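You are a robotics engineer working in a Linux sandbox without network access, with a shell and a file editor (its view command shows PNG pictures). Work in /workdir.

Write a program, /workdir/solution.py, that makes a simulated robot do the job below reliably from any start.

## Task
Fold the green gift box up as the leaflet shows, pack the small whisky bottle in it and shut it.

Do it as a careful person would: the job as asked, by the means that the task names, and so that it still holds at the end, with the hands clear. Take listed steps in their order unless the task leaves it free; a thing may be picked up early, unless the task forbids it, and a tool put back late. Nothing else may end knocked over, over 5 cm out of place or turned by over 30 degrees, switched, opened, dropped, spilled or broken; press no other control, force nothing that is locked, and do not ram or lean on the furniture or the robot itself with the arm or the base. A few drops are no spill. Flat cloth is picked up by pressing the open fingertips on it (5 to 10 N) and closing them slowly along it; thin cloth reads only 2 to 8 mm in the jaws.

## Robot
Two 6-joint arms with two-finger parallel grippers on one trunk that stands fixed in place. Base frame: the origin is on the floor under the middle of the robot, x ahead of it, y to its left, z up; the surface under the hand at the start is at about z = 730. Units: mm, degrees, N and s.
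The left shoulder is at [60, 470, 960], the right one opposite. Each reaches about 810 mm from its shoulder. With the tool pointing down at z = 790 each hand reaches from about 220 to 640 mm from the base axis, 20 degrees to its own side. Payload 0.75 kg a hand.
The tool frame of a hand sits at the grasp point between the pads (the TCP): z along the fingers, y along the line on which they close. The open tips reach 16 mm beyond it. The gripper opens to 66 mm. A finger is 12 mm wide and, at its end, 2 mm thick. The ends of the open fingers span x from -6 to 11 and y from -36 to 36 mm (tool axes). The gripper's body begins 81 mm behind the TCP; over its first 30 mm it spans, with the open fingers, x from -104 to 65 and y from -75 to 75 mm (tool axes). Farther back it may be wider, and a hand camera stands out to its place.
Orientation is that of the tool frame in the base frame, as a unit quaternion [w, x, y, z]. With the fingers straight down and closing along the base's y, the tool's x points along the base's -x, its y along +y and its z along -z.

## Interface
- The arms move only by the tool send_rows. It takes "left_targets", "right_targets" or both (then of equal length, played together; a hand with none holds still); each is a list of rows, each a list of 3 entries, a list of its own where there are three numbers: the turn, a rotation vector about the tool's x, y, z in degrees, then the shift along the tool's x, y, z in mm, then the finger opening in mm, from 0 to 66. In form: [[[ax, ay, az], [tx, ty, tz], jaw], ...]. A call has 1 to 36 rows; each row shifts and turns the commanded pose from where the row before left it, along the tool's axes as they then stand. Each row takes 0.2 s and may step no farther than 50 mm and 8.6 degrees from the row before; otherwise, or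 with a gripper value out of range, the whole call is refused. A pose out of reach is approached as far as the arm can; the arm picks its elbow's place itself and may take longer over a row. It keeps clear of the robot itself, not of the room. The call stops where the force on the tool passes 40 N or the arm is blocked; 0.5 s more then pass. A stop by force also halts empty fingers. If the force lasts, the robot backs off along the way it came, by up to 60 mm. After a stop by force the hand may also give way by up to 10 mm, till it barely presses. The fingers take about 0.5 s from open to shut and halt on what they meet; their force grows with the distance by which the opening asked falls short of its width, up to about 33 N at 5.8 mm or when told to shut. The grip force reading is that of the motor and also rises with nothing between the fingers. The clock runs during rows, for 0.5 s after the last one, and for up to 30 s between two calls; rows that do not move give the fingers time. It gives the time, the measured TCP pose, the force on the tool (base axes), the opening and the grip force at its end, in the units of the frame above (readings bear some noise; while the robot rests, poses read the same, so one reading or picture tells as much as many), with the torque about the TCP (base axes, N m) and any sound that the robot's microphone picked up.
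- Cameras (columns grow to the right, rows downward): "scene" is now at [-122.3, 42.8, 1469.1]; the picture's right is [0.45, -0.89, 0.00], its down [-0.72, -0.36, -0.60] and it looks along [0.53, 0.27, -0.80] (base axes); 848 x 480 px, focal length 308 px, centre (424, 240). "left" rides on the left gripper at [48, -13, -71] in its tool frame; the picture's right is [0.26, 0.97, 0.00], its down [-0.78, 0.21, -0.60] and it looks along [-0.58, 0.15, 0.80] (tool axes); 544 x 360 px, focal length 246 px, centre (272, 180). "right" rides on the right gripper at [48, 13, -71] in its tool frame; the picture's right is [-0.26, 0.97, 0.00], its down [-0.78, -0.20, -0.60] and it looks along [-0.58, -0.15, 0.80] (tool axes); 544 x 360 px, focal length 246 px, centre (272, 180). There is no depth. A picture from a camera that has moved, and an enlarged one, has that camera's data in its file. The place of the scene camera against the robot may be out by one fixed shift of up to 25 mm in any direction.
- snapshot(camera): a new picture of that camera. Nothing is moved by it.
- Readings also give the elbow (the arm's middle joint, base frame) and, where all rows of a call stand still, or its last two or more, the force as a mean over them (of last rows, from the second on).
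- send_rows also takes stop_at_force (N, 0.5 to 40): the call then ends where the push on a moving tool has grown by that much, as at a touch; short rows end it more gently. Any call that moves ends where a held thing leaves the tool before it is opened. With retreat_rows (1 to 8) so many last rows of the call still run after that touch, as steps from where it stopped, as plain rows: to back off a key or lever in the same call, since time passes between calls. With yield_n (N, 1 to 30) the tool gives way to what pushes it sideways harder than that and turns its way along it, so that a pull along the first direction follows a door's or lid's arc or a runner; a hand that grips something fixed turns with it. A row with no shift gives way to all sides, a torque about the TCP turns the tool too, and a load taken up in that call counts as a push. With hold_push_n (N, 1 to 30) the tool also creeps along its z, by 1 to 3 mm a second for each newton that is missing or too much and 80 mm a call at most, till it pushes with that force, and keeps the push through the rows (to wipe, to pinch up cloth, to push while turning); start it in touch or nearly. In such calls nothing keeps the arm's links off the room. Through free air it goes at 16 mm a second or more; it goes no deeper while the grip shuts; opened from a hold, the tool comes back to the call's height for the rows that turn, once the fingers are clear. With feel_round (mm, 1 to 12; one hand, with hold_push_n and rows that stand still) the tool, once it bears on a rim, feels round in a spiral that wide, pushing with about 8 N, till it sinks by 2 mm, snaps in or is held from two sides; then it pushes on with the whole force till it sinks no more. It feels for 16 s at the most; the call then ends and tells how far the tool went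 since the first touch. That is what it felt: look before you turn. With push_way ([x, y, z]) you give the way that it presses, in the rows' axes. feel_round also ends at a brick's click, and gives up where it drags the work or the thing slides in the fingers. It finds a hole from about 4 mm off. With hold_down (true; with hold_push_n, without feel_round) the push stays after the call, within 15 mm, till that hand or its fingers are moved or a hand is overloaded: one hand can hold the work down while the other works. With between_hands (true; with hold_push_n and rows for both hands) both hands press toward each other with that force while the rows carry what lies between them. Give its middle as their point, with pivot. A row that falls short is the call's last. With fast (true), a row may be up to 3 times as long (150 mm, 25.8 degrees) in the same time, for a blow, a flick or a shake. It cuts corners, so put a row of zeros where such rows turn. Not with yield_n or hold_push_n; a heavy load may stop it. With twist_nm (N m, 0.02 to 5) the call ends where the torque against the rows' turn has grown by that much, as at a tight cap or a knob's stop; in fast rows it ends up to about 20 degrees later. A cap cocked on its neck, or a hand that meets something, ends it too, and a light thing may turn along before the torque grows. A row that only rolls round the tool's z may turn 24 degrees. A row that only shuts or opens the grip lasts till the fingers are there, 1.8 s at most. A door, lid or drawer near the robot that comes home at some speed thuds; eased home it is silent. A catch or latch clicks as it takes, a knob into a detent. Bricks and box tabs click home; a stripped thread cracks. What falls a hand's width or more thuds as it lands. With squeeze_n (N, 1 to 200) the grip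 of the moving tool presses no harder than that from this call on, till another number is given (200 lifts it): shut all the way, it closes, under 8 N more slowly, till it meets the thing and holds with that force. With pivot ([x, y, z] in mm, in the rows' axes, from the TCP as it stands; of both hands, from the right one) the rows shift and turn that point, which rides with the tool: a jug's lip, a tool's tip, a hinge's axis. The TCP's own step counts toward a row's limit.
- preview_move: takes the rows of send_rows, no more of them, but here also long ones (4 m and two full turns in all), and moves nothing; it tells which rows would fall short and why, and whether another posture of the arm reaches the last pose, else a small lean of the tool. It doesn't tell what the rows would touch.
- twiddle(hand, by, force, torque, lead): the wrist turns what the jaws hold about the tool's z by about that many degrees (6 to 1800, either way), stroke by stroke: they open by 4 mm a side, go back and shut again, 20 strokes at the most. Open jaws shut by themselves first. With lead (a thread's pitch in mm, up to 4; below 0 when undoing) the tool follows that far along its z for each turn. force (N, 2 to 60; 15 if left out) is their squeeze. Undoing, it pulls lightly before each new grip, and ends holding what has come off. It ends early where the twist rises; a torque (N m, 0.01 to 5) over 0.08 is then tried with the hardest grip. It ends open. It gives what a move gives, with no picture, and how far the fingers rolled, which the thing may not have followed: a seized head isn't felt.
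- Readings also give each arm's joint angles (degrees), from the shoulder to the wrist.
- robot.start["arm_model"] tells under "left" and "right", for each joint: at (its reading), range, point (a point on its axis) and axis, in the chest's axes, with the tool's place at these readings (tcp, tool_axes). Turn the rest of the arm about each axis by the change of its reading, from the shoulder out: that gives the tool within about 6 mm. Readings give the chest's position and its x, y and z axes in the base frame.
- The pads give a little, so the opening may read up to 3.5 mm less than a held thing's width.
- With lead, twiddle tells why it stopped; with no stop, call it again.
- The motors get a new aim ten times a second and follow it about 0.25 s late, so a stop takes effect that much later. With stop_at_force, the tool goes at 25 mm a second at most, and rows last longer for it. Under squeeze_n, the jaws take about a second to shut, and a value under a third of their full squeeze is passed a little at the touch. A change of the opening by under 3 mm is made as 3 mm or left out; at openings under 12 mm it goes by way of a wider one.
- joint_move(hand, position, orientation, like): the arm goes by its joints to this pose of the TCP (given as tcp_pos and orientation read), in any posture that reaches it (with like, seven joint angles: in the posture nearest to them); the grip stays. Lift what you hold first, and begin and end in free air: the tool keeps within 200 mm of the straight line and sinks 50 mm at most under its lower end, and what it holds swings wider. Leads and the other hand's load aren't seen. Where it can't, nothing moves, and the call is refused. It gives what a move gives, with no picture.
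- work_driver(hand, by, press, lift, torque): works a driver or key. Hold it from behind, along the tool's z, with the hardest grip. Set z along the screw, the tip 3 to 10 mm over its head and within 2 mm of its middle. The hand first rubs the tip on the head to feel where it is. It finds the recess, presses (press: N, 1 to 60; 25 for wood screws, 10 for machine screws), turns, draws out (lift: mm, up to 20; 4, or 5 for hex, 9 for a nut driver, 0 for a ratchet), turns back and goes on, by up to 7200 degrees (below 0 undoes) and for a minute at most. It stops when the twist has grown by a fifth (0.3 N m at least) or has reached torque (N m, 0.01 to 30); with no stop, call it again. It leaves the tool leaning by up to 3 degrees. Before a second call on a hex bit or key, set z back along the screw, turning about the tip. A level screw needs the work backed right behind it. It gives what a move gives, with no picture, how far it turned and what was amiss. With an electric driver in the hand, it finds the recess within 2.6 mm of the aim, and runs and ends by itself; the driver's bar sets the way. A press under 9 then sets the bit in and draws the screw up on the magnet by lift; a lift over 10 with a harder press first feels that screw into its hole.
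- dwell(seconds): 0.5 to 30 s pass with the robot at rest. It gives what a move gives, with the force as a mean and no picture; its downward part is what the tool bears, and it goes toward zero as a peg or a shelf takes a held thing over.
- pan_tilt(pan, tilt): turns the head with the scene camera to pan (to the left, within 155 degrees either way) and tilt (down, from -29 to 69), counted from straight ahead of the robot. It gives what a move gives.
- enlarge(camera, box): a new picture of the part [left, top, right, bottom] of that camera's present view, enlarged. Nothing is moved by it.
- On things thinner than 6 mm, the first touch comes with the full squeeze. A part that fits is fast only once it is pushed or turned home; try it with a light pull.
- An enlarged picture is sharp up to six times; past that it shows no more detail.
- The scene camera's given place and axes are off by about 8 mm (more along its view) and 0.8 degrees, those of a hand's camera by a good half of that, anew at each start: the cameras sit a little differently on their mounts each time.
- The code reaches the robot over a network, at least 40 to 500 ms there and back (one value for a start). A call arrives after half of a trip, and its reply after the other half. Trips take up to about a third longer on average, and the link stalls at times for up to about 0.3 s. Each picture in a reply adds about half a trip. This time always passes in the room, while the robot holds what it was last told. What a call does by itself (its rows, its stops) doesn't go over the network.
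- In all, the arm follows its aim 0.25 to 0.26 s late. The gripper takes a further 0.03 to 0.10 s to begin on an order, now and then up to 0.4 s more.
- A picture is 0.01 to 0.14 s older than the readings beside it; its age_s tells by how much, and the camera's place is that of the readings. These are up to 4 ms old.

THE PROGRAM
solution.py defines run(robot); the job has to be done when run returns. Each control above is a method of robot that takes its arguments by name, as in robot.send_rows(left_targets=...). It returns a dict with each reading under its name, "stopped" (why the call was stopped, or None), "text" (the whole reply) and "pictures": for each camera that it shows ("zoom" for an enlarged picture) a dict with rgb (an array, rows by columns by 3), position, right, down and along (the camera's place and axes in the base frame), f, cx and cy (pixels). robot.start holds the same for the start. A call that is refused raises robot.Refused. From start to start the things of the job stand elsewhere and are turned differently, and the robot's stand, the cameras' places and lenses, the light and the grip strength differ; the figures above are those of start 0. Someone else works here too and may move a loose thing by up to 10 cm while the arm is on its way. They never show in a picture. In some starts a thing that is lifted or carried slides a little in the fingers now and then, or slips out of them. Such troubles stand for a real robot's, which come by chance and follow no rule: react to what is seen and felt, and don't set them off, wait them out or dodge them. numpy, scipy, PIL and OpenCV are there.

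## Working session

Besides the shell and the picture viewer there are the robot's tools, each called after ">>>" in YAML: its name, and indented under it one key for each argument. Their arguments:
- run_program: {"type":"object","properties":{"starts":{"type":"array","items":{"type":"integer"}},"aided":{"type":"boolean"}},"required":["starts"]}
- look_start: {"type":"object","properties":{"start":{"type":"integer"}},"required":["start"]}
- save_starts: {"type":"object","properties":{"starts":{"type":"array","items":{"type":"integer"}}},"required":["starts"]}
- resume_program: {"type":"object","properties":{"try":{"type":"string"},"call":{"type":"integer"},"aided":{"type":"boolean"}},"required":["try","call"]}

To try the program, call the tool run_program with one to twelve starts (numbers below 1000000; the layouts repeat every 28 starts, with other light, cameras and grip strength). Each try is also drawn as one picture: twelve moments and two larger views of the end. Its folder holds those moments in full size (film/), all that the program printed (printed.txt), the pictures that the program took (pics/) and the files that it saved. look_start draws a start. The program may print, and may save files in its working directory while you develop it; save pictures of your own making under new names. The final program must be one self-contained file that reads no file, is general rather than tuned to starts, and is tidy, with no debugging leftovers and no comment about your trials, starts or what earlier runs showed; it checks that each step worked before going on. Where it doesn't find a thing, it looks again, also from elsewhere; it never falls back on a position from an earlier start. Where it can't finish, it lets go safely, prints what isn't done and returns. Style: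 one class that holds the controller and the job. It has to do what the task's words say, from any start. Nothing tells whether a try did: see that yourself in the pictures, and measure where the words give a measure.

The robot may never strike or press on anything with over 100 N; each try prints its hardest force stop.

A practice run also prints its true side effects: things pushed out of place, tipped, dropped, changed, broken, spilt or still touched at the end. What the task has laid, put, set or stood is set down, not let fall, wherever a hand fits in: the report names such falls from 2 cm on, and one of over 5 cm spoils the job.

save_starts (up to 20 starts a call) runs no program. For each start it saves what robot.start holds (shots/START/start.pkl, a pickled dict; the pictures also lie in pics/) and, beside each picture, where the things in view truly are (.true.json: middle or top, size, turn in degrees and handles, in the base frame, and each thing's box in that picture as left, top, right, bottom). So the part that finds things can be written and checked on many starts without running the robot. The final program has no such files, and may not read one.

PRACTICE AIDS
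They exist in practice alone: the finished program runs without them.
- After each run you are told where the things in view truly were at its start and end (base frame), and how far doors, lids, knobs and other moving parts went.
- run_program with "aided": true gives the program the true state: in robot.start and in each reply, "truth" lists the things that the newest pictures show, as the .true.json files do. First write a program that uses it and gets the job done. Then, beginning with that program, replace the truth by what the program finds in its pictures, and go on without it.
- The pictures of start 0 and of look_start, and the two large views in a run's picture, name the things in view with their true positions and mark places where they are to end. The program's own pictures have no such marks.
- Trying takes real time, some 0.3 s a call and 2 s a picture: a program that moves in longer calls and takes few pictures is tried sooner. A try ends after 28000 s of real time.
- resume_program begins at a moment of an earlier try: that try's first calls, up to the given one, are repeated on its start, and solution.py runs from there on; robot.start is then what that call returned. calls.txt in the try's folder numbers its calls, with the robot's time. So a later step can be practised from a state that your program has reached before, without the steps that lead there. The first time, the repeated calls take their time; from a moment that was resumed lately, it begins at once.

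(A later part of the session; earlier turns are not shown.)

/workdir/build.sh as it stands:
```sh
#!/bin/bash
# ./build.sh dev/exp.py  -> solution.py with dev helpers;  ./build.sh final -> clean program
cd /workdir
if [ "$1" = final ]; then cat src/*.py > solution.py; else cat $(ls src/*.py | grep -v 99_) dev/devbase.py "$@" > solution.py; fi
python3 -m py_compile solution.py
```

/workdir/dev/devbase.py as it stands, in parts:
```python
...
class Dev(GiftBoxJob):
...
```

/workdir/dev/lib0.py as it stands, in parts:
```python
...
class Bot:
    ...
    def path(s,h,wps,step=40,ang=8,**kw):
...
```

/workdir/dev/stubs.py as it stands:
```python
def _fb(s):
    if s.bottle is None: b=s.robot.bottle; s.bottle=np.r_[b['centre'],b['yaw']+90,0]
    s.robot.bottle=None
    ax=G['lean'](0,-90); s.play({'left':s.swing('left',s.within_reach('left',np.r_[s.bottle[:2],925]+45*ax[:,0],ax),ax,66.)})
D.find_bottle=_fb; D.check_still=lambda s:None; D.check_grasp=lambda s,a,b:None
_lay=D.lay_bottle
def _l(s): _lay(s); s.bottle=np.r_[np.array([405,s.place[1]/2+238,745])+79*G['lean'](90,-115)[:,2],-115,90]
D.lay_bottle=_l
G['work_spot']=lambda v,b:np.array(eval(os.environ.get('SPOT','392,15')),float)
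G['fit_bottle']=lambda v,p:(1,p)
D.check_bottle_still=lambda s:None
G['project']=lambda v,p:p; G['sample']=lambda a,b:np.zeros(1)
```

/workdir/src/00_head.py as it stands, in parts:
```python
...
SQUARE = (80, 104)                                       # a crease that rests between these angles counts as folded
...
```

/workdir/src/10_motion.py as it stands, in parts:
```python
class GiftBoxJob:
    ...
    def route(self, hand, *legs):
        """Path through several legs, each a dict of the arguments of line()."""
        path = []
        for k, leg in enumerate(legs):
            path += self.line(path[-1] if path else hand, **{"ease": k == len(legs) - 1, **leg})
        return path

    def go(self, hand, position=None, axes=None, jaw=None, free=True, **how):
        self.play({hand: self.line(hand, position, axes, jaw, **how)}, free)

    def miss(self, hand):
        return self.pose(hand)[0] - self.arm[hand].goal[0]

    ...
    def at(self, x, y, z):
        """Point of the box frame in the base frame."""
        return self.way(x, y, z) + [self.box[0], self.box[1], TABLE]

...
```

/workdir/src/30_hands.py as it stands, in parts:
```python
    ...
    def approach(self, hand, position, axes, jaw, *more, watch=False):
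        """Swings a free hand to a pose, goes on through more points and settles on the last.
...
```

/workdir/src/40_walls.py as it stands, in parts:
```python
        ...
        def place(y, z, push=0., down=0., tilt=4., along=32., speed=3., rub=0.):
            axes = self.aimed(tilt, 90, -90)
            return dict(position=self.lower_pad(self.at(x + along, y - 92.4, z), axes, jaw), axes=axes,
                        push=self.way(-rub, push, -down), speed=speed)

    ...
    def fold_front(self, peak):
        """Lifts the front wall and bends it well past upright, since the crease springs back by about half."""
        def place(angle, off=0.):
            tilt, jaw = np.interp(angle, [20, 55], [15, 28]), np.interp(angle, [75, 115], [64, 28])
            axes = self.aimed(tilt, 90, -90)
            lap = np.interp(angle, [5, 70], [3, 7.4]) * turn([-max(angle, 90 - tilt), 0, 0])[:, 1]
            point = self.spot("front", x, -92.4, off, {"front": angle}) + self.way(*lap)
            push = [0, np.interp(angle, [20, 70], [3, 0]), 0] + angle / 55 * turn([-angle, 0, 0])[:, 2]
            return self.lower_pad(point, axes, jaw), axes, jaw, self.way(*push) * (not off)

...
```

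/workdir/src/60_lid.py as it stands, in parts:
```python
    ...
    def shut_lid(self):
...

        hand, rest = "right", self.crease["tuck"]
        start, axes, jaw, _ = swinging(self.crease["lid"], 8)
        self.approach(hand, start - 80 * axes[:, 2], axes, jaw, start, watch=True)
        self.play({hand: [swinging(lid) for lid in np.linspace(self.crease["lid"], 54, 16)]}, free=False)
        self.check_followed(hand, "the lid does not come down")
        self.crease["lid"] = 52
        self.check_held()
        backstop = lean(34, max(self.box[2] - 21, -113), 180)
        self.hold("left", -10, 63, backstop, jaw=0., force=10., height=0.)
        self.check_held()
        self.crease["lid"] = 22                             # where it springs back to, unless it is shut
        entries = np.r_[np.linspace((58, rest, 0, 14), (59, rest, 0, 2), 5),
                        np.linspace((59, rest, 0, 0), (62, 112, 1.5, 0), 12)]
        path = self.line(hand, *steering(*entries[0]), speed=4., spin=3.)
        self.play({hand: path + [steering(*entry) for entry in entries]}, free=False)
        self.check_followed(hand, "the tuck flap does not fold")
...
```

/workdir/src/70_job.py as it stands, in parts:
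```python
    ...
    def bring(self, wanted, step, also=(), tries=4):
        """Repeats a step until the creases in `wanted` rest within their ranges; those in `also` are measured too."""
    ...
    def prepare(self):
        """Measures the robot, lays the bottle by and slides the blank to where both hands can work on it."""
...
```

```bash
cd /workdir && cat > /tmp/ed.py <<'E'
import sys; sys.path.insert(0,'dev'); from sub import sub
sub('10',''' - 3).all() and abs(q[4]) > 12
                and np''',''' - 3).all()
                and abs(q[4]) > 12 and np''')
sub('30',"Frees both hands from whatever they touch and takes them away: back along their fingers, or else straight up.","Frees both hands and takes them away: back along their fingers, or else straight up.")
E
python3 /tmp/ed.py; for s in 38 44; do sed -n '/== front 0/,/== back 0/p' runs/062_start$s/log.txt | cut -c1-140 | head -32; done; sed -n '/== the right side/,/== the left side/p' runs/062_start38/log.txt | cut -c1-170
```

```text
#117 == front 0
#119 go press  l at [-16.8  28.5   7.9] miss [-0.8  0.5  0.5] E [ 1.1  0.6 -8.9] w 34.3
#120 go press  l at [-16.5  28.    7.8] miss [-0.5  0.   0.4] E [ -0.1   0.  -17.9] w 33.6
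#121 box [388.2 -45.5 -94.1] err [-5.8  0.1  0.1] |  
#123 pry fold_front  r at [ 57.9 -66.3   5. ] miss [-0.1 -5.8  2.8] E [-2.4  6.  -8. ] w 66.0
#124 go pry  r at [ 56.6 -57.5   6.4] miss [-1.4  3.   3.2] E [-0.1  2.6 -3. ] w 66.0
#125 pry fold_front  r at [ 23.3 -59.4  12.5] miss [-2.7  1.1  3.2] E [-1.2  3.  -4. ] w 66.0
#127 fold_front  r at [29.6 -4.8 14. ] miss [ 3.6  1.2 -2.9] E [-0.2  0.  -0.6] w 28.1
#128 go bear  r at [28.3 -4.3 15.1] miss [ 2.3  1.7 -1.9] E [ 0.2 -0.2  0.3] w 28.1
#129 fold_front  r at [ 26.6 -34.2  48.4] miss [ 0.6 -1.8 -0.1] E [-0.9  1.1 -1. ] w 63.7
#137 box [390.1 -46.2 -92.7] err [-5.9  0.3  0.1] front:1/nan lfe:1/nan rfe:0/0 |  
#137 == front 1
#139 go press  l at [-16.8  27.2   7.8] miss [-0.8 -0.8  0.5] E [ 2.   1.3 -9.6] w 34.5
#140 go press  l at [-16.3  27.3   7.7] miss [-0.3 -0.7  0.3] E [ -0.7  -0.4 -17.4] w 34.5
#141 box [390.8 -47.1 -92.7] err [-6.   0.3  0.2] |  
#144 pry fold_front  r at [ 59.  -64.8   4.8] miss [ 1.  -4.4  2.5] E [-2.6  5.7 -7.7] w 65.3
#145 go pry  r at [ 58.7 -58.9   5.3] miss [0.7 1.5 2.1] E [-1.   3.2 -2.9] w 64.6
#146 go pry  r at [ 58.7 -58.8   5.3] miss [0.7 1.6 1.1] E [-0.6  2.9 -1.4] w 64.6
#147 go pry  r at [ 58.7 -58.8   5.3] miss [0.7 1.6 0.1] E [-0.1  2.5  0.1] w 64.6
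#148 go pry  r at [ 58.7 -58.8   5.4] miss [ 0.7  1.6 -0.8] E [0.3 2.2 1.4] w 64.4
#149 go pry front=3 r at [ 58.7 -59.    7.2] miss [ 0.7  1.5 -0. ] E [-0.1  2.6  0.2] w 64.4
#150 pry fold_front  r at [ 41.6 -59.3  11.7] miss [15.6  1.2  2.4] E [-11.6   7.6 -12.4] w 64.9
#152 fold_front front=152 lfe=-32 rfe=-32 r at [23.5 -8.6 24.6] miss [-2.5 -2.9  8.8] E [ -4.2   6.  -13.9] w 27.4
#153 go bear front=160 lfe=-63 rfe=-63 r at [24.  -7.4 21.1] miss [-2.  -1.7  5.3] E [ -2.2   3.6 -12.3] w 27.1
#154 go bear front=162 lfe=-73 rfe=-73 r at [23.9 -7.1 19.5] miss [-2.1 -1.4  3.7] E [ -1.2   2.6 -12.6] w 27.1
#155 go bear  r at [23.9 -7.2 19.1] miss [-2.1 -1.5  3.3] E [ -1.    2.5 -13.9] w 26.7
#156 go bear  r at [23.9 -6.9 19. ] miss [-2.1 -1.2  3.2] E [ -0.9   2.3 -15.2] w 26.5
#157 go bear  r at [23.9 -6.9 18.7] miss [-2.1 -1.2  2.9] E [ -0.7   2.1 -16.3] w 26.5
#158 go bear  r at [23.9 -7.  18.6] miss [-2.1 -1.3  2.8] E [ -0.7   2.1 -17.6] w 26.0
#159 go bear  r at [23.8 -7.  18.5] miss [-2.2 -1.3  2.7] E [ -0.6   2.  -18.8] w 26.0
#160 go bear  r at [24.  -7.3 18.3] miss [-2.  -1.6  2.5] E [ -0.7   2.1 -20. ] w 25.5
#161 fold_front front=96 lfe=-44 rfe=-44 r at [ 25.7 -32.5  48.5] miss [-0.3 -0.1  0.1] E [ 0.1 -0.   0. ] w 63.7
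#134 == front 0
#137 go press  l at [-17.3  29.    7.4] miss [-1.3  1.   0.1] E [ 1.1  0.4 -8.7] w 34.6
#138 go press  l at [-16.6  29.    7.4] miss [-0.6  1.   0. ] E [ -1.   -0.5 -17.4] w 34.6
#139 box [391.1 -51.9 -90.5] err [ 3.1  0.8 -0.1] |  
#143 pry fold_front  r at [ 58.8 -59.7   1.5] miss [ 0.8  0.8 -0.7] E [ 0.1  2.6 -1. ] w 65.9
#144 go pry  r at [ 58.5 -59.8   1.6] miss [ 0.5  0.7 -1.6] E [0.6 2.2 2.5] w 65.9
#145 go pry  r at [ 58.7 -59.5   1.7] miss [ 0.7  1.  -2.5] E [1.  1.8 3.9] w 65.9
#146 go pry front=2 r at [ 58.7 -59.    3. ] miss [ 0.7  1.4 -2.2] E [1.  1.7 3.6] w 65.9
#147 pry fold_front front=0 r at [ 24.5 -53.8  12.2] miss [-1.5  6.7  2.9] E [-0.3  0.7 -1.9] w 65.6
#149 fold_front  r at [27.5 -5.5 14.2] miss [ 1.5  0.5 -2.8] E [ 0.8 -0.6  0.2] w 28.2
#150 go bear  r at [27.1 -4.7 14.7] miss [ 1.1  1.3 -2.2] E [ 1.1 -0.9  1.5] w 28.2
#151 go bear  r at [26.2 -3.1 16. ] miss [ 0.2  2.9 -0.9] E [ 1.5 -1.6  2.2] w 28.2
#152 fold_front  r at [ 24.9 -34.4  48. ] miss [-1.1 -2.  -0.4] E [ 0.1  0.6 -0. ] w 64.3
#160 box [392.5 -52.2 -90.1] err [ 2.5  0.9 -0.1] front:0/nan lfe:-1/nan rfe:-0/0 |  
#160 == front 1
#162 go press  l at [-16.7  27.8   7.4] miss [-0.7 -0.2  0. ] E [ 1.2  0.7 -8.8] w 34.6
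#163 go press  l at [-16.4  27.9   7.2] miss [-0.4 -0.1 -0.1] E [ -0.6  -0.3 -17.5] w 34.6
#164 box [393.2 -53.1 -90.1] err [ 3.   0.7 -0.1] |  
#170 pry fold_front  r at [ 58.6 -59.9   1.4] miss [ 0.6  0.6 -0.8] E [ 0.2  2.6 -0.8] w 65.6
#171 go pry  r at [ 58.7 -59.8   1.8] miss [ 0.7  0.7 -1.4] E [0.4 2.3 2.1] w 65.6
#172 go pry  r at [ 58.7 -59.1   2.4] miss [ 0.7  1.3 -1.8] E [0.7 1.9 2.9] w 65.6
#173 go pry  r at [ 58.7 -59.    2.5] miss [ 0.7  1.4 -2.7] E [1.2 1.5 4.3] w 65.6
#174 go pry  r at [ 58.8 -58.9   4. ] miss [ 0.8  1.6 -2.3] E [1.  1.7 3.7] w 65.9
#175 pry fold_front  r at [ 26.3 -60.    8.4] miss [ 0.3  0.5 -0.9] E [-1.1  2.5 -0.2] w 65.0
#177 fold_front front=154 lfe=-38 rfe=-38 r at [24.6 -5.1 23.3] miss [-1.4  0.6  7.5] E [ -2.9   4.1 -11.6] w 27.2
#178 go bear front=162 lfe=-72 rfe=-72 r at [25.1 -3.3 19. ] miss [-0.9  2.4  3.2] E [-0.2  0.6 -8.3] w 26.6
#179 go bear  r at [25.  -3.2 18.7] miss [-1.   2.5  2.9] E [ 0.   0.3 -9.4] w 26.6
#180 go bear  r at [25.5 -3.3 18. ] miss [-0.5  2.4  2.2] E [  0.1   0.1 -10.1] w 26.2
#181 go bear  r at [25.4 -3.1 17.9] miss [-0.6  2.6  2.1] E [  0.3  -0.  -11. ] w 26.6
#182 go bear  r at [25.5 -3.4 17.7] miss [-0.5  2.3  1.9] E [  0.3   0.  -11.9] w 25.9
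#183 fold_front front=95 lfe=-42 rfe=-42 r at [ 25.9 -33.9  48.3] miss [-0.1 -1.5 -0.1] E [-0.5  0.8 -0.6] w 63.7
#191 box [394.3 -53.8 -89.9] err [3.2 1.1 0. ] front:99/95 lfe:-42/-42 rfe:-43/-42 |  
#289 == the right side wall 0
#293 set_jaw pinch  l at [-14.3 -49.6  14.4] miss [0.7 0.7 0.7] E [-0.9 -0.5  0.3] w 0.9
#294 go roll_side front=68 l at [-14.9 -50.5  57.6] miss [ 0.1 -0.2 -0.1] E [-0.1 -0.   0.1] w 0.9
#298 go roll_side  r at [160.1  -2.6   4. ] miss [ 4.3  2.4 -0. ] E [-3.4  0.7 -2.4] w 0.0
#299 go roll_side front=90 ri=4 ro=7 rt=5 l at [-19.1 -49.2  14.1] miss [-4.1  1.1  0.4] E [ 6.6  2.7 -7.5] w 0.9
#300 roll_side rbe=90 rfe=90 ri=53 ro=90 rt=102 r at [69.4 -6.2 17.7] miss [-2.6 -1.2  1.7] E [ 0.   1.  -2.9] w 26.0
#301 go roll_side ri=56 r at [70.4 -6.2 18.4] miss [-2.6 -1.2  0.4] E [0.8 0.1 0.1] w 23.5
#302 roll_side ri=107 rt=73 r at [74.3 -4.8 19.6] miss [-3.7  0.2  1.6] E [ 1.3 -0.6 -0.3] w 5.5
  !! 303 heard: click
#303 roll_side ri=91 rt=90 r at [74.3 -4.4 12.9] miss [-3.7  0.6  3.9] E [  0.2   0.7 -13.5] w 6.2
#304 roll_side  r at [72.8 -4.4 13.7] miss [-0.2  0.6  1.7] E [-0.6  0.6 -2. ] w 23.5
#307 set_jaw release  l at [-17.3 -47.7  12.3] miss [-2.3  2.6 -1.5] E [ 0.4 -0.5  0.7] w 26.0
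#312 box [397.3 -50.8 -91.8] err [-1.7  0.7 -1.8] ro:88/89 rt:62/89 ri:55/90 |  
#312 == the left side wall 0
```

```bash
cd /workdir && for f in runs/06[12]_*/log.txt; do echo -n "${f:5:11} "; sed -n '/== front 0/,/== back 0/p' $f | awk '/== front/{n=0; printf " | "} /pry fold_front/{n++; if(n==1){match($0,/miss \[[^]]*\]/); printf "%s", substr($0,RSTART+5,RLENGTH-5)}} /go pry/{printf "."} /front:/{match($0,/front:[0-9]*/); printf " %s", substr($0,RSTART+6,RLENGTH-6)}'; echo; done; cat dev/e42.py; cat dev/e35.py
```

```text
061_start29  | [-0.  -0.1 -0.5]..... 94
061_start30  | [-0.4 -4.1  0.4]..... 94
061_start32  | [ 0.6  1.1 -0.2].... 101
061_start33  | [-0.3 -4.7  0.9]..... 95
061_start34  | [-0.2 -3.7  1. ].... 94
061_start35  | [ 0.8  1.4 -0.1].... 95
061_start36  | [ 2.1  1.7 -1.7].... 93
061_start37  | [ 1.7  1.9 -1.2]... 92
061_start38  | [ 1.8 -4.2  2.4]. 2 | [ 0.5 -4.8  2.5]...... 1 | [ 1.1 -3.9  2.4]...... 101
061_start39  | [ 1.6  1.1 -0.6].... 92
061_start41  | [-0.9 -0.3  0.1].... 98
061_start44  | [ 1.3  1.1 -0.5].... 91
062_start12  | [0.6 2.  0.3].... 98
062_start15  | [-0.7 -1.7  0.4].... 99
062_start17  | [ 0.7  0.3 -0.2].... 90
062_start19  | [-0.2  1.   0.8].... 99
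062_start20  | [0.4 0.5 0.7]...... 98
062_start23  | [-0.4 -2.1  1.2]..... 97
062_start24  | [ 0.7  1.6 -0.3].... 96
062_start25  | [ 0.  -2.9  0.8]... 97
062_start26  | [-0.  -2.9 -0.4]..... 90
062_start36  | [ 2.8  1.8 -1.5]... 92
062_start38  | [-0.1 -5.8  2.8]. 1 | [ 1.  -4.4  2.5]..... 101
062_start44  | [ 0.8  0.8 -0.7]... 0 | [ 0.6  0.6 -0.8].... 99
def run(robot):
    j=Dev.load(robot,'/workdir/runs/056_start2/state_117.pkl'); j.overview=j.look('scene')
    j.VERBOSE=('fold_front','bend_back','fold_ears','roll_side'); j.stages('raise_walls','roll_sides')
def run(robot):
    j=Dev(robot); j.VERBOSE=('fold_front','lift_back','bend_back','fold_ears','roll_side','fold_wing','fold_tuck','pack_bottle','shut_lid','slide_box'); j.stages()
```

```bash
cd /workdir && cat > /tmp/ed.py <<'E'
import sys; sys.path.insert(0,'dev'); from sub import sub
sub('40','self.at(x + along, y - 92.4, z)','self.at(x + along, y - 92.4, level + z)',
'''        touch = [place(-5, 0, 0, 2), place(0, 0, 1.5, 2, speed=1.5), place(0, 0, 2.2, 2), place(0, 0, 3, 2)]
        self.approach(hand, place(-5, 90)["position"], touch[0]["axes"], jaw, place(-5, 8)["position"])
''','''        level = 0.
        above = place(-5, 90)
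        self.approach(hand, above["position"], above["axes"], jaw, place(-5, 8)["position"])
        self.go(hand, **place(-5, 0, 0, 3))
        level = self.miss(hand)[2] + .3                         # where the finger has felt the table
        touch = [place(-5, 1.5), place(-5, 0, 0, 2), place(0, 0, 1.5, 2, speed=1.5), place(0, 0, 2.2, 2),
                 place(0, 0, 3, 2)]
''','self.route(hand, place(-5, 1.5), *touch, *rub)','self.route(hand, *touch, *rub)')
E
python3 /tmp/ed.py; cat > dev/e46.py <<'E'
def run(robot):
    j=Dev(robot); j.VERBOSE=('fold_front',); j.prepare(); j.bring({"front": SQUARE}, lambda n: j.fold_front(min(165 + 2 * n, 170)), ["left front ear", "right front ear"], tries=3)
E
./build.sh dev/e35.py; SPOT=388,-100 GAP=-100 LIM=6 python3 dev/dry.py -q 7; ./build.sh dev/e46.py
```

```text
7 ok calls 316 time 755 {'hands': (5, 'fold_front', 115), 'box left': (-3, 'fold_wing', 242), 'box right': (-3, 'fold_tuck', 279)}
```

>>> run_program:
  starts: [38,23,36,34]
  aided: true

```text
start 38: the program ran to its end; ended at 319 s after 160 calls; force stops 0; side effects: none; picture: runs/064_start38/film.png
truly, at the start (base frame, mm): green gift box middle [414.0, -186.0, 731.0], turned -112.0 degrees; small whisky bottle middle [459.0, 105.0, 796.0], turned 29.0 degrees; green gift box inside top [417.0, -188.0, 732.0], turned -112.0 degrees; green gift box right back ear middle [441.0, -306.0, 731.0], turned to 0.0 degrees (shut 90.0, open 0.0); green gift box right lid wing middle [515.0, -322.0, 731.0], turned to 0.0 degrees (shut 90.0, open 0.0); green gift box right inner wall middle [357.0, -323.0, 731.0], turned to 0.0 degrees (shut 90.0, open 0.0); green gift box right wall top middle [366.0, -302.0, 731.0], turned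 to 0.0 degrees (shut 90.0, open 0.0); green gift box right outer wall middle [375.0, -281.0, 731.0], turned to -0.0 degrees (shut 90.0, open 0.0); green gift box left front ear middle [386.0, -67.0, 731.0], turned to -0.0 degrees (shut 90.0, open 0.0); green gift box back wall middle [480.0, -214.0, 731.0], turned to -0.0 degrees (shut 90.0, open 0.0); green gift box left inner wall middle [470.0, -49.0, 731.0], turned to 0.0 degrees (shut 90.0, open 0.0); green gift box left wall top middle [461.0, -70.0, 731.0], turned to 0.0 degrees (shut 90.0, open 0.0); green gift box lid middle [546.0, -241.0, 731.0], turned to -0.0 degrees (shut 90.0, open 0.0); folded red t-shirt middle [452.0, -564.0, 759.0], turned -89.0 degrees; green gift box right front ear middle [310.0, -252.0, 731.0], turned to -0.0 degrees (shut 90.0, open 0.0); green gift box left outer wall middle [452.0, -92.0, 731.0], turned to -0.0 degrees (shut 90.0, open 0.0)
truly, at the end (base frame, mm): green gift box middle [395.0, -45.0, 731.0], turned -92.0 degrees; small whisky bottle middle [554.0, 180.0, 744.0], turned 0.0 degrees; green gift box inside top [399.0, -45.0, 732.0], turned -92.0 degrees; green gift box right inner wall middle [389.0, -193.0, 731.0], turned to -0.0 degrees (shut 90.0, open 0.0); brass finial middle [313.0, 330.0, 743.0], turned 90.0 degrees; end post middle [496.0, 305.0, 753.0], turned 90.0 degrees; green gift box right wall top middle [390.0, -171.0, 731.0], turned to -0.0 degrees (shut 90.0, open 0.0); green gift box right front ear middle [327.0, -137.0, 752.0], turned to -45.2 degrees (shut 90.0, open 0.0); green gift box right outer wall middle [391.0, -147.0, 731.0], turned to 0.0 degrees (shut 90.0, open 0.0); green gift box right back ear middle [461.0, -148.0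, 731.0], turned to 0.1 degrees (shut 90.0, open 0.0); brass finial middle [313.0, 400.0, 743.0], turned 90.0 degrees; end post middle [496.0, 385.0, 753.0], turned 90.0 degrees; green gift box left inner wall middle [400.0, 103.0, 731.0], turned to 0.1 degrees (shut 90.0, open 0.0); green gift box left wall top middle [399.0, 80.0, 731.0], turned to -0.1 degrees (shut 90.0, open 0.0); green gift box left front ear middle [334.0, 50.0, 752.0], turned to -45.2 degrees (shut 90.0, open 0.0); green gift box front wall middle [346.0, -44.0, 751.0], turned to 96.9 degrees (shut 90.0, open 0.0)
truly, parts that move: green gift box right back ear turns from 90 (shut) to 0 (open) degrees: 0 at the start, 0 to 0.1 on the way, 0.1 at the end; green gift box right lid wing turns from 90 (shut) to 0 (open) degrees: 0 at the start, 0 to 0 on the way, 0 at the end; green gift box right inner wall turns from 90 (shut) to 0 (open) degrees: 0 at the start, 0 to 0 on the way, -0 at the end; green gift box right wall top turns from 90 (shut) to 0 (open) degrees: 0 at the start, 0 to 0 on the way, -0 at the end; green gift box right outer wall turns from 90 (shut) to 0 (open) degrees: -0 at the start, -0 to 0.1 on the way, 0 at the end; green gift box left front ear turns from 90 (shut) to 0 (open) degrees: -0 at the start, -82 to -0 on the way, -45.2 at the end; green gift box back wall turns from 90 (shut) to 0 (open) degrees: -0 at the start, -0 to -0 on the way, -0 at the end; green gift box left inner wall turns from 90 (shut) to 0 (open) degrees: 0 at the start, 0 to 0.1 on the way, 0.1 at the end

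start 23: the program ran to its end; ended at 371 s after 162 calls; force stops 0; side effects: none; picture: runs/064_start23/film.png
truly, at the start (base frame, mm): green gift box middle [386.0, -81.0, 731.0], turned -123.0 degrees; small whisky bottle middle [355.0, 120.0, 796.0], turned -29.0 degrees; green gift box inside top [389.0, -83.0, 732.0], turned -123.0 degrees; green gift box right back ear middle [390.0, -203.0, 731.0], turned to 0.0 degrees (shut 90.0, open 0.0); green gift box right outer wall middle [330.0, -166.0, 731.0], turned to -0.0 degrees (shut 90.0, open 0.0); green gift box right wall top middle [317.0, -186.0, 731.0], turned to 0.0 degrees (shut 90.0, open 0.0); green gift box right inner wall middle [305.0, -205.0, 731.0], turned to 0.0 degrees (shut 90.0, open 0.0); green gift box back wall middle [446.0, -120.0, 731.0], turned to -0.0 degrees (shut 90.0, open 0.0); green gift box right lid wing middle [460.0, -234.0, 731.0], turned to 0.0 degrees (shut 90.0, open 0.0); green gift box right front ear middle [272.0, -126.0, 731.0], turned to -0.0 degrees (shut 90.0, open 0.0); green gift box lid middle [505.0, -159.0, 731.0], turned to -0.0 degrees (shut 90.0, open 0.0); green gift box front wall middle [326.0, -42.0, 731.0], turned to 0.0 degrees (shut 90.0, open 0.0); green gift box tuck flap middle [562.0, -196.0, 731.0], turned to -0.0 degrees (shut 90.0, open 0.0); green gift box left back ear middle [499.0, -36.0, 731.0], turned to 0.0 degrees (shut 90.0, open 0.0); green gift box left outer wall middle [442.0, 4.0, 731.0], turned to -0.0 degrees (shut 90.0, open 0.0); green gift box left lid wing middle [555.0, -87.0, 731.0], turned to 0.0 degrees (shut 90.0, open 0.0)
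truly, at the end (base frame, mm): green gift box middle [364.0, -51.0, 731.0], turned -90.0 degrees; small whisky bottle middle [547.0, 178.0, 744.0], turned 1.0 degrees; green gift box inside top [368.0, -51.0, 732.0], turned -90.0 degrees; end post middle [446.0, 305.0, 753.0], turned 90.0 degrees; green gift box right inner wall middle [363.0, -199.0, 731.0], turned to -0.0 degrees (shut 90.0, open 0.0); green gift box right wall top middle [363.0, -176.0, 731.0], turned to 0.3 degrees (shut 90.0, open 0.0); green gift box right front ear middle [299.0, -146.0, 750.0], turned to -38.0 degrees (shut 90.0, open 0.0); green gift box right outer wall middle [363.0, -153.0, 731.0], turned to 0.1 degrees (shut 90.0, open 0.0); brass finial middle [263.0, 330.0, 743.0], turned 90.0 degrees; end post middle [446.0, 385.0, 753.0], turned 90.0 degrees; green gift box right back ear middle [434.0, -151.0, 731.0], turned to 0.2 degrees (shut 90.0, open 0.0); green gift box left inner wall middle [365.0, 97.0, 731.0], turned to 0.1 degrees (shut 90.0, open 0.0); brass finial middle [263.0, 400.0, 743.0], turned 90.0 degrees; green gift box left wall top middle [365.0, 74.0, 731.0], turned to 0.3 degrees (shut 90.0, open 0.0); green gift box right lid wing middle [509.0, -139.0, 731.0], turned to 0.0 degrees (shut 90.0, open 0.0); green gift box front wall middle [313.0, -51.0, 752.0], turned to 90.0 degrees (shut 90.0, open 0.0)
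truly, parts that move: green gift box right back ear turns from 90 (shut) to 0 (open) degrees: 0 at the start, 0 to 0.2 on the way, 0.2 at the end; green gift box right outer wall turns from 90 (shut) to 0 (open) degrees: -0 at the start, -0 to 0.2 on the way, 0.1 at the end; green gift box right wall top turns from 90 (shut) to 0 (open) degrees: 0 at the start, 0 to 0.3 on the way, 0.3 at the end; green gift box right inner wall turns from 90 (shut) to 0 (open) degrees: 0 at the start, 0 to 0 on the way, -0 at the end; green gift box back wall turns from 90 (shut) to 0 (open) degrees: -0 at the start, -0 to 0.1 on the way, 0 at the end; green gift box right lid wing turns from 90 (shut) to 0 (open) degrees: 0 at the start, 0 to 0 on the way, 0 at the end; green gift box right front ear turns from 90 (shut) to 0 (open) degrees: -0 at the start, -74.7 to -0 on the way, -38 at the end; green gift box lid turns from 90 (shut) to 0 (open) degrees: -0 at the start, -0 to -0 on the way, -0 at the end

start 36: the program ran to its end; ended at 416 s after 177 calls; force stops 0; side effects: none; picture: runs/064_start36/film.png
truly, at the start (base frame, mm): green gift box middle [353.0, -3.0, 731.0], turned 168.0 degrees; small whisky bottle middle [360.0, 205.0, 796.0], turned 161.0 degrees; green gift box inside top [352.0, -7.0, 732.0], turned 168.0 degrees; green gift box lid middle [323.0, -142.0, 731.0], turned to -0.0 degrees (shut 90.0, open 0.0); green gift box back wall middle [338.0, -73.0, 731.0], turned to -0.0 degrees (shut 90.0, open 0.0); green gift box left lid wing middle [407.0, -164.0, 731.0], turned to 0.0 degrees (shut 90.0, open 0.0); green gift box tuck flap middle [308.0, -208.0, 731.0], turned to -0.0 degrees (shut 90.0, open 0.0);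 end post middle [446.0, 405.0, 753.0], turned 90.0 degrees; green gift box left back ear middle [436.0, -93.0, 731.0], turned to 0.0 degrees (shut 90.0, open 0.0); green gift box right lid wing middle [237.0, -126.0, 731.0], turned to 0.0 degrees (shut 90.0, open 0.0); green gift box right back ear middle [241.0, -50.0, 731.0], turned to 0.0 degrees (shut 90.0, open 0.0); green gift box left outer wall middle [453.0, -25.0, 731.0], turned to -0.0 degrees (shut 90.0, open 0.0); green gift box right outer wall middle [254.0, 19.0, 731.0], turned to -0.0 degrees (shut 90.0, open 0.0); green gift box left wall top middle [476.0, -30.0, 731.0], turned to 0.0 degrees (shut 90.0, open 0.0); green gift box front wall middle [369.0, 67.0, 731.0], turned to 0.0 degrees (shut 90.0, open 0.0); green gift box right wall top middle [231.0, 24.0, 731.0], turned to 0.0 degrees (shut 90.0, open 0.0)
truly, at the end (base frame, mm): green gift box middle [367.0, 29.0, 731.0], turned -93.0 degrees; small whisky bottle middle [556.0, 255.0, 744.0], turned 179.0 degrees; green gift box inside top [371.0, 29.0, 732.0], turned -93.0 degrees; green gift box left inner wall middle [374.0, 177.0, 731.0], turned to 0.1 degrees (shut 90.0, open 0.0); green gift box left wall top middle [373.0, 154.0, 731.0], turned to -0.1 degrees (shut 90.0, open 0.0); green gift box left front ear middle [308.0, 128.0, 750.0], turned to -36.4 degrees (shut 90.0, open 0.0); green gift box left outer wall middle [372.0, 131.0, 731.0], turned to 0.0 degrees (shut 90.0, open 0.0); end post middle [446.0, 405.0, 753.0], turned 90.0 degrees; green gift box right inner wall middle [360.0, -119.0, 731.0], turned to 0.0 degrees (shut 90.0, open 0.0); green gift box left back ear middle [442.0, 126.0, 731.0], turned to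 0.1 degrees (shut 90.0, open 0.0); green gift box right wall top middle [361.0, -96.0, 731.0], turned to 0.2 degrees (shut 90.0, open 0.0); folded red t-shirt middle [402.0, -464.0, 759.0], turned -89.0 degrees; green gift box right outer wall middle [362.0, -73.0, 731.0], turned to 0.0 degrees (shut 90.0, open 0.0); green gift box right front ear middle [298.0, -64.0, 750.0], turned to -36.4 degrees (shut 90.0, open 0.0); green gift box right back ear middle [432.0, -74.0, 731.0], turned to 0.0 degrees (shut 90.0, open 0.0); brass finial middle [263.0, 430.0, 743.0], turned 90.0 degrees
truly, parts that move: green gift box lid turns from 90 (shut) to 0 (open) degrees: -0 at the start, -0 to 0.1 on the way, 0 at the end; green gift box back wall turns from 90 (shut) to 0 (open) degrees: -0 at the start, -0.1 to -0 on the way, -0 at the end; green gift box left lid wing turns from 90 (shut) to 0 (open) degrees: 0 at the start, 0 to 0.1 on the way, 0.1 at the end; green gift box tuck flap turns from 90 (shut) to 0 (open) degrees: -0 at the start, -0 to 0.1 on the way, 0.1 at the end; green gift box left back ear turns from 90 (shut) to 0 (open) degrees: 0 at the start, 0 to 0.1 on the way, 0.1 at the end; green gift box right lid wing turns from 90 (shut) to 0 (open) degrees: 0 at the start, 0 to 0.1 on the way, 0.1 at the end; green gift box right back ear turns from 90 (shut) to 0 (open) degrees: 0 at the start, 0 to 0.1 on the way, 0 at the end; green gift box left outer wall turns from 90 (shut) to 0 (open) degrees: -0 at the start, -0.1 to -0 on the way, 0 at the end

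start 34: the program ran to its end; ended at 389 s after 210 calls; force stops 0; side effects: none; picture: runs/064_start34/film.png
truly, at the start (base frame, mm): green gift box middle [323.0, -31.0, 731.0], turned 147.0 degrees; small whisky bottle middle [423.0, 132.0, 796.0], turned 97.0 degrees; green gift box inside top [321.0, -34.0, 732.0], turned 147.0 degrees; green gift box right front ear middle [278.0, 83.0, 731.0], turned to -0.0 degrees (shut 90.0, open 0.0); green gift box front wall middle [362.0, 29.0, 731.0], turned to 0.0 degrees (shut 90.0, open 0.0); end post middle [446.0, 355.0, 753.0], turned 90.0 degrees; green gift box right outer wall middle [238.0, 25.0, 731.0], turned to -0.0 degrees (shut 90.0, open 0.0); green gift box left front ear middle [445.0, -27.0, 731.0], turned to -0.0 degrees (shut 90.0, open 0.0); green gift box right inner wall middle [199.0, 50.0, 731.0], turned to -0.0 degrees (shut 90.0, open 0.0); green gift box left back ear middle [368.0, -145.0, 731.0], turned to 0.0 degrees (shut 90.0, open 0.0); green gift box back wall middle [283.0, -91.0, 731.0], turned to -0.0 degrees (shut 90.0, open 0.0); green gift box left lid wing middle [316.0, -200.0, 731.0], turned to 0.0 degrees (shut 90.0, open 0.0); green gift box lid middle [244.0, -150.0, 731.0], turned to -0.0 degrees (shut 90.0, open 0.0); green gift box left outer wall middle [408.0, -87.0, 731.0], turned to -0.0 degrees (shut 90.0, open 0.0); green gift box left wall top middle [428.0, -100.0, 731.0], turned to -0.0 degrees (shut 90.0, open 0.0); brass finial middle [263.0, 380.0, 743.0], turned 90.0 degrees
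truly, at the end (base frame, mm): green gift box middle [367.0, 4.0, 731.0], turned -91.0 degrees; small whisky bottle middle [542.0, 234.0, 744.0], turned -179.0 degrees; green gift box inside top [371.0, 4.0, 732.0], turned -91.0 degrees; end post middle [446.0, 355.0, 753.0], turned 90.0 degrees; green gift box left inner wall middle [369.0, 152.0, 731.0], turned to 0.1 degrees (shut 90.0, open 0.0); green gift box right inner wall middle [365.0, -144.0, 731.0], turned to -0.0 degrees (shut 90.0, open 0.0); green gift box left wall top middle [369.0, 129.0, 731.0], turned to -0.1 degrees (shut 90.0, open 0.0); green gift box right wall top middle [365.0, -122.0, 731.0], turned to 0.2 degrees (shut 90.0, open 0.0); green gift box left front ear middle [304.0, 99.0, 752.0], turned to -42.3 degrees (shut 90.0, open 0.0); brass finial middle [263.0, 380.0, 743.0], turned 90.0 degrees; green gift box right front ear middle [302.0, -90.0, 752.0], turned to -42.3 degrees (shut 90.0, open 0.0); green gift box left outer wall middle [368.0, 106.0, 731.0], turned to 0.0 degrees (shut 90.0, open 0.0); green gift box right outer wall middle [365.0, -98.0, 731.0], turned to 0.0 degrees (shut 90.0, open 0.0); end post middle [446.0, 435.0, 753.0], turned 90.0 degrees; green gift box left back ear middle [439.0, 103.0, 731.0], turned to 0.1 degrees (shut 90.0, open 0.0); green gift box right back ear middle [436.0, -97.0, 731.0], turned to 0.0 degrees (shut 90.0, open 0.0)
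truly, parts that move: green gift box right front ear turns from 90 (shut) to 0 (open) degrees: -0 at the start, -79.4 to -0 on the way, -42.3 at the end; green gift box front wall turns from 90 (shut) to 0 (open) degrees: 0 at the start, 0 to 164.2 on the way, 94.4 at the end; green gift box right outer wall turns from 90 (shut) to 0 (open) degrees: -0 at the start, -0 to -0 on the way, 0 at the end; green gift box left front ear turns from 90 (shut) to 0 (open) degrees: -0 at the start, -79.4 to -0 on the way, -42.3 at the end; green gift box right inner wall turns from 90 (shut) to 0 (open) degrees: -0 at the start, -0 to -0 on the way, -0 at the end; green gift box left back ear turns from 90 (shut) to 0 (open) degrees: 0 at the start, 0 to 0.1 on the way, 0.1 at the end; green gift box back wall turns from 90 (shut) to 0 (open) degrees: -0 at the start, -0.1 to -0 on the way, 0 at the end; green gift box left lid wing turns from 90 (shut) to 0 (open) degrees: 0 at the start, 0 to 0.1 on the way, 0.1 at the end
```

```bash
cd /workdir && for f in runs/064_*/log.txt; do echo "${f:5:11} "; sed -n '/== front 0/,$p' $f | grep -E "==|pry|front:" | cut -c1-130; done; cat runs/064_*/printed.txt
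```

```text
064_start23 
#136 == front 0
#143 go pry  r at [ 58.9 -65.8   3.3] miss [ 0.9 -0.3  1.1] E [-1.1  0.7 -5.3] w 66.0
#144 pry fold_front  r at [ 58.5 -60.7   3.3] miss [ 0.5 -0.2 -0.3] E [-0.2  3.1 -1.8] w 66.0
#145 go pry  r at [ 58.5 -59.9   3.7] miss [ 0.5  0.5 -0.9] E [0.3 2.6 1.4] w 66.0
#146 go pry  r at [ 58.5 -59.8   3.9] miss [ 0.5  0.6 -1.7] E [0.7 2.2 2.8] w 66.0
#147 go pry  r at [ 58.7 -59.9   4.1] miss [ 0.7  0.6 -2.5] E [1. 2. 4.] w 66.0
#148 go pry  r at [ 58.9 -59.9   5.4] miss [ 0.9  0.6 -2.2] E [0.7 2.1 3.4] w 66.0
#149 pry fold_front  r at [ 28.  -59.8  10.2] miss [ 2.   0.7 -0.5] E [-2.2  3.  -1.6] w 66.0
#162 box [367.1 -51.  -90.5] err [ 3.  -0.  -0.2] front:93/90 lfe:-37/nan rfe:-38/-38 |  
064_start34 
#178 == front 0
#187 go pry  r at [ 57.8 -65.    3.4] miss [-0.2  0.5  1.2] E [-0.3  0.1 -4.3] w 66.0
#188 pry fold_front  r at [ 58.6 -60.1   3.6] miss [ 0.6  0.4 -0.2] E [-0.2  2.9 -1.9] w 66.0
#189 go pry  r at [ 58.8 -59.6   3.8] miss [ 0.8  0.8 -0.9] E [0.1 2.6 1. ] w 66.0
#190 go pry  r at [ 58.8 -59.5   3.9] miss [ 0.8  0.9 -1.8] E [0.5 2.4 2.2] w 66.0
#191 go pry  r at [ 58.8 -59.7   4.5] miss [ 0.8  0.8 -2.2] E [0.7 2.3 2.6] w 66.0
#192 go pry  r at [ 58.9 -59.4   5.4] miss [ 0.9  1.1 -2.3] E [0.7 2.2 2.8] w 66.0
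#193 pry fold_front  r at [ 30.2 -60.1  10.1] miss [ 4.2  0.3 -0.7] E [-3.7  3.7 -2.6] w 66.0
#210 box [374.3   3.2 269.1] err [ 7.3 -0.7  0. ] front:98/nan lfe:-41/-42 rfe:-42/-42 |  
064_start36 
#152 == front 0
#158 go pry  r at [ 59.5 -66.    0.2] miss [ 1.5 -0.5 -2. ] E [-0.1 -0.  -1.4] w 66.0
#159 pry fold_front  r at [ 57.9 -59.1   0.9] miss [-0.1  1.4  0.4] E [ 0.2  2.7 -2.1] w 66.0
#160 go pry  r at [ 57.8 -58.9   1. ] miss [-0.2  1.6 -0.5] E [0.7 2.4 1.1] w 66.0
#161 go pry  r at [ 57.9 -58.9   1. ] miss [-0.1  1.5 -1.5] E [1.  2.2 2.2] w 66.0
#162 go pry  r at [ 57.9 -58.9   1.2] miss [-0.1  1.5 -2.3] E [1.4 2.  3.2] w 66.0
#163 go pry  r at [ 58.  -58.8   2.4] miss [ 0.   1.7 -2.1] E [1.3 2.  2.9] w 66.0
#164 pry fold_front front=5 r at [ 27.1 -59.    7.5] miss [ 1.1  1.5 -0.1] E [-1.8  2.8 -1.5] w 66.0
#177 box [361.5  29.1 267.6] err [-5.5 -0.1  0.4] front:93/nan lfe:-37/-36 rfe:-35/-36 |  
064_start38 
#127 == front 0
#135 go pry  r at [ 58.3 -65.5   5. ] miss [ 0.3 -0.   2.8] E [-1.5  0.9 -7.3] w 66.0
#136 pry fold_front  r at [ 57.9 -62.8   5. ] miss [-0.1 -2.3 -0.3] E [-0.3  3.8 -2.3] w 66.0
#137 go pry  r at [ 58.5 -59.4   5.5] miss [ 0.5  1.1 -0.8] E [0.3 2.4 1.3] w 66.0
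#138 go pry  r at [ 58.5 -59.3   5.8] miss [ 0.5  1.2 -1.5] E [0.7 2.2 2.3] w 66.0
#139 go pry  r at [ 58.6 -59.3   6. ] miss [ 0.6  1.2 -2.3] E [1.  1.9 3.5] w 66.0
#140 go pry  r at [ 58.9 -59.    6.4] miss [ 0.9  1.5 -2.9] E [1.2 1.7 4.3] w 66.0
#141 pry fold_front front=4 r at [ 33.9 -59.4  11.8] miss [ 7.9  1.1 -0.6] E [-5.6  4.4 -4.3] w 66.0
#160 box [389.3 -44.8 -91.9] err [-5.3  0.6  0.2] front:101/97 lfe:-46/-45 rfe:-45/-45 |  
```

```bash
cd /workdir && sed -n '1,/== front 0/p' runs/064_start34/log.txt | cut -c1-130; ./ov 064
```

```text
#4 box [318.7  -7.1 147.3] err [nan nan nan] |  (2 looks)
#28 box [318.7  -7.1 147.4] err [nan nan nan] |  
cal [329.1 -30.5 146.8] [11] [-0.6, 0.1, -0.3, 2.7, -2.1, 2.8] [-1.1, 0.0, -0.0, 2.7, -1.1, -7.0]
#36 bottle [429.7 131.5 796.    9.3   0. ] true (423.0, 132.0, 796.0, 97.0, 0) (7 calls)
#36 == laying the bottle by 0
#49 bottle [368.5 167.1 745.  246.1  90. ] true (363.0, 167.0, 744.0, 156.0, 90) 
#49 == laying the bottle by 1
#54 still scene [29. 90.] 0.269 [-0.6  0.4  0.   0.4  0. ]
#54 still left [40. 49.] 0.225 [1.4 0.6 0.  0.1 0. ]
#65 bottle [547.3 234.5 745.  270.3  90. ] true (542.0, 234.0, 744.0, -179.0, 90) 
#67 box [329.2 -30.5 146.8] err [nan nan nan] |  
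#67 == placing the box 0
#78 box [426.4  37.5 147.3] err [5.6 0.4 0. ] |  
#78 == placing the box 1
#95 box [392.9  44.6 195.3] err [ 5.5 -0.1  0.1] |  
#95 == placing the box 2
#114 box [382.1  32.  227.8] err [5.4 0.1 0.1] |  
#114 == placing the box 3
#133 box [375.6  13.8 260.4] err [5.6 0.3 0.3] |  
#133 == placing the box 4
#150 box [371.8   4.9 269.1] err [5.6 0.4 0.1] |  
#152 box [371.8   4.9 269.1] err [nan nan nan] |  
#177 box [371.9   4.9 269.2] err [nan nan nan] |  
cal [373.6   4.1 269. ] [11, 11] [-0.7, 0.2, -0.4, 2.7, -2.2, 2.7] [-1.2, 0.1, -0.1, 2.7, -1.1, -7.0]
#178 == front 0
--- 064_start23: #33 lay 0;#46 lay 1;#62 pl 0;#71 pl 1;#90 pl 2;#136 front 0
--- 064_start34: #36 lay 0;#49 lay 1;#67 pl 0;#78 pl 1;#95 pl 2;#114 pl 3;#133 pl 4;#178 front 0
--- 064_start36: #32 lay 0;#46 lay 1;#63 pl 0;#74 pl 1;#90 pl 2;#109 pl 3;#152 front 0
--- 064_start38: #33 lay 0;#49 lay 1;#66 pl 0;#77 pl 1;#127 front 0
```

```bash
cd /workdir && sed -i 's/lean(34, max(self.box\[2\] - 21, -113), 180)/lean(34, max(wrap(self.box[2]) - 21, -113), 180)/' src/60_lid.py && grep -n "backstop =" src/60_lid.py && ./build.sh dev/e35.py && SPOT=388,80 GAP=85 LIM=6 python3 dev/dry.py -q 3; ./build.sh final && cp -r src bak/src_065 && wc solution.py && awk 'length>120' solution.py | wc -l
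```

```text
72:        backstop = lean(34, max(wrap(self.box[2]) - 21, -113), 180)
3 ok calls 321 time 769 {'hands': (5, 'fold_front', 120), 'box left': (-3, 'fold_wing', 247), 'box right': (-3, 'fold_tuck', 284)}
 1432  9969 81062 solution.py
0
```

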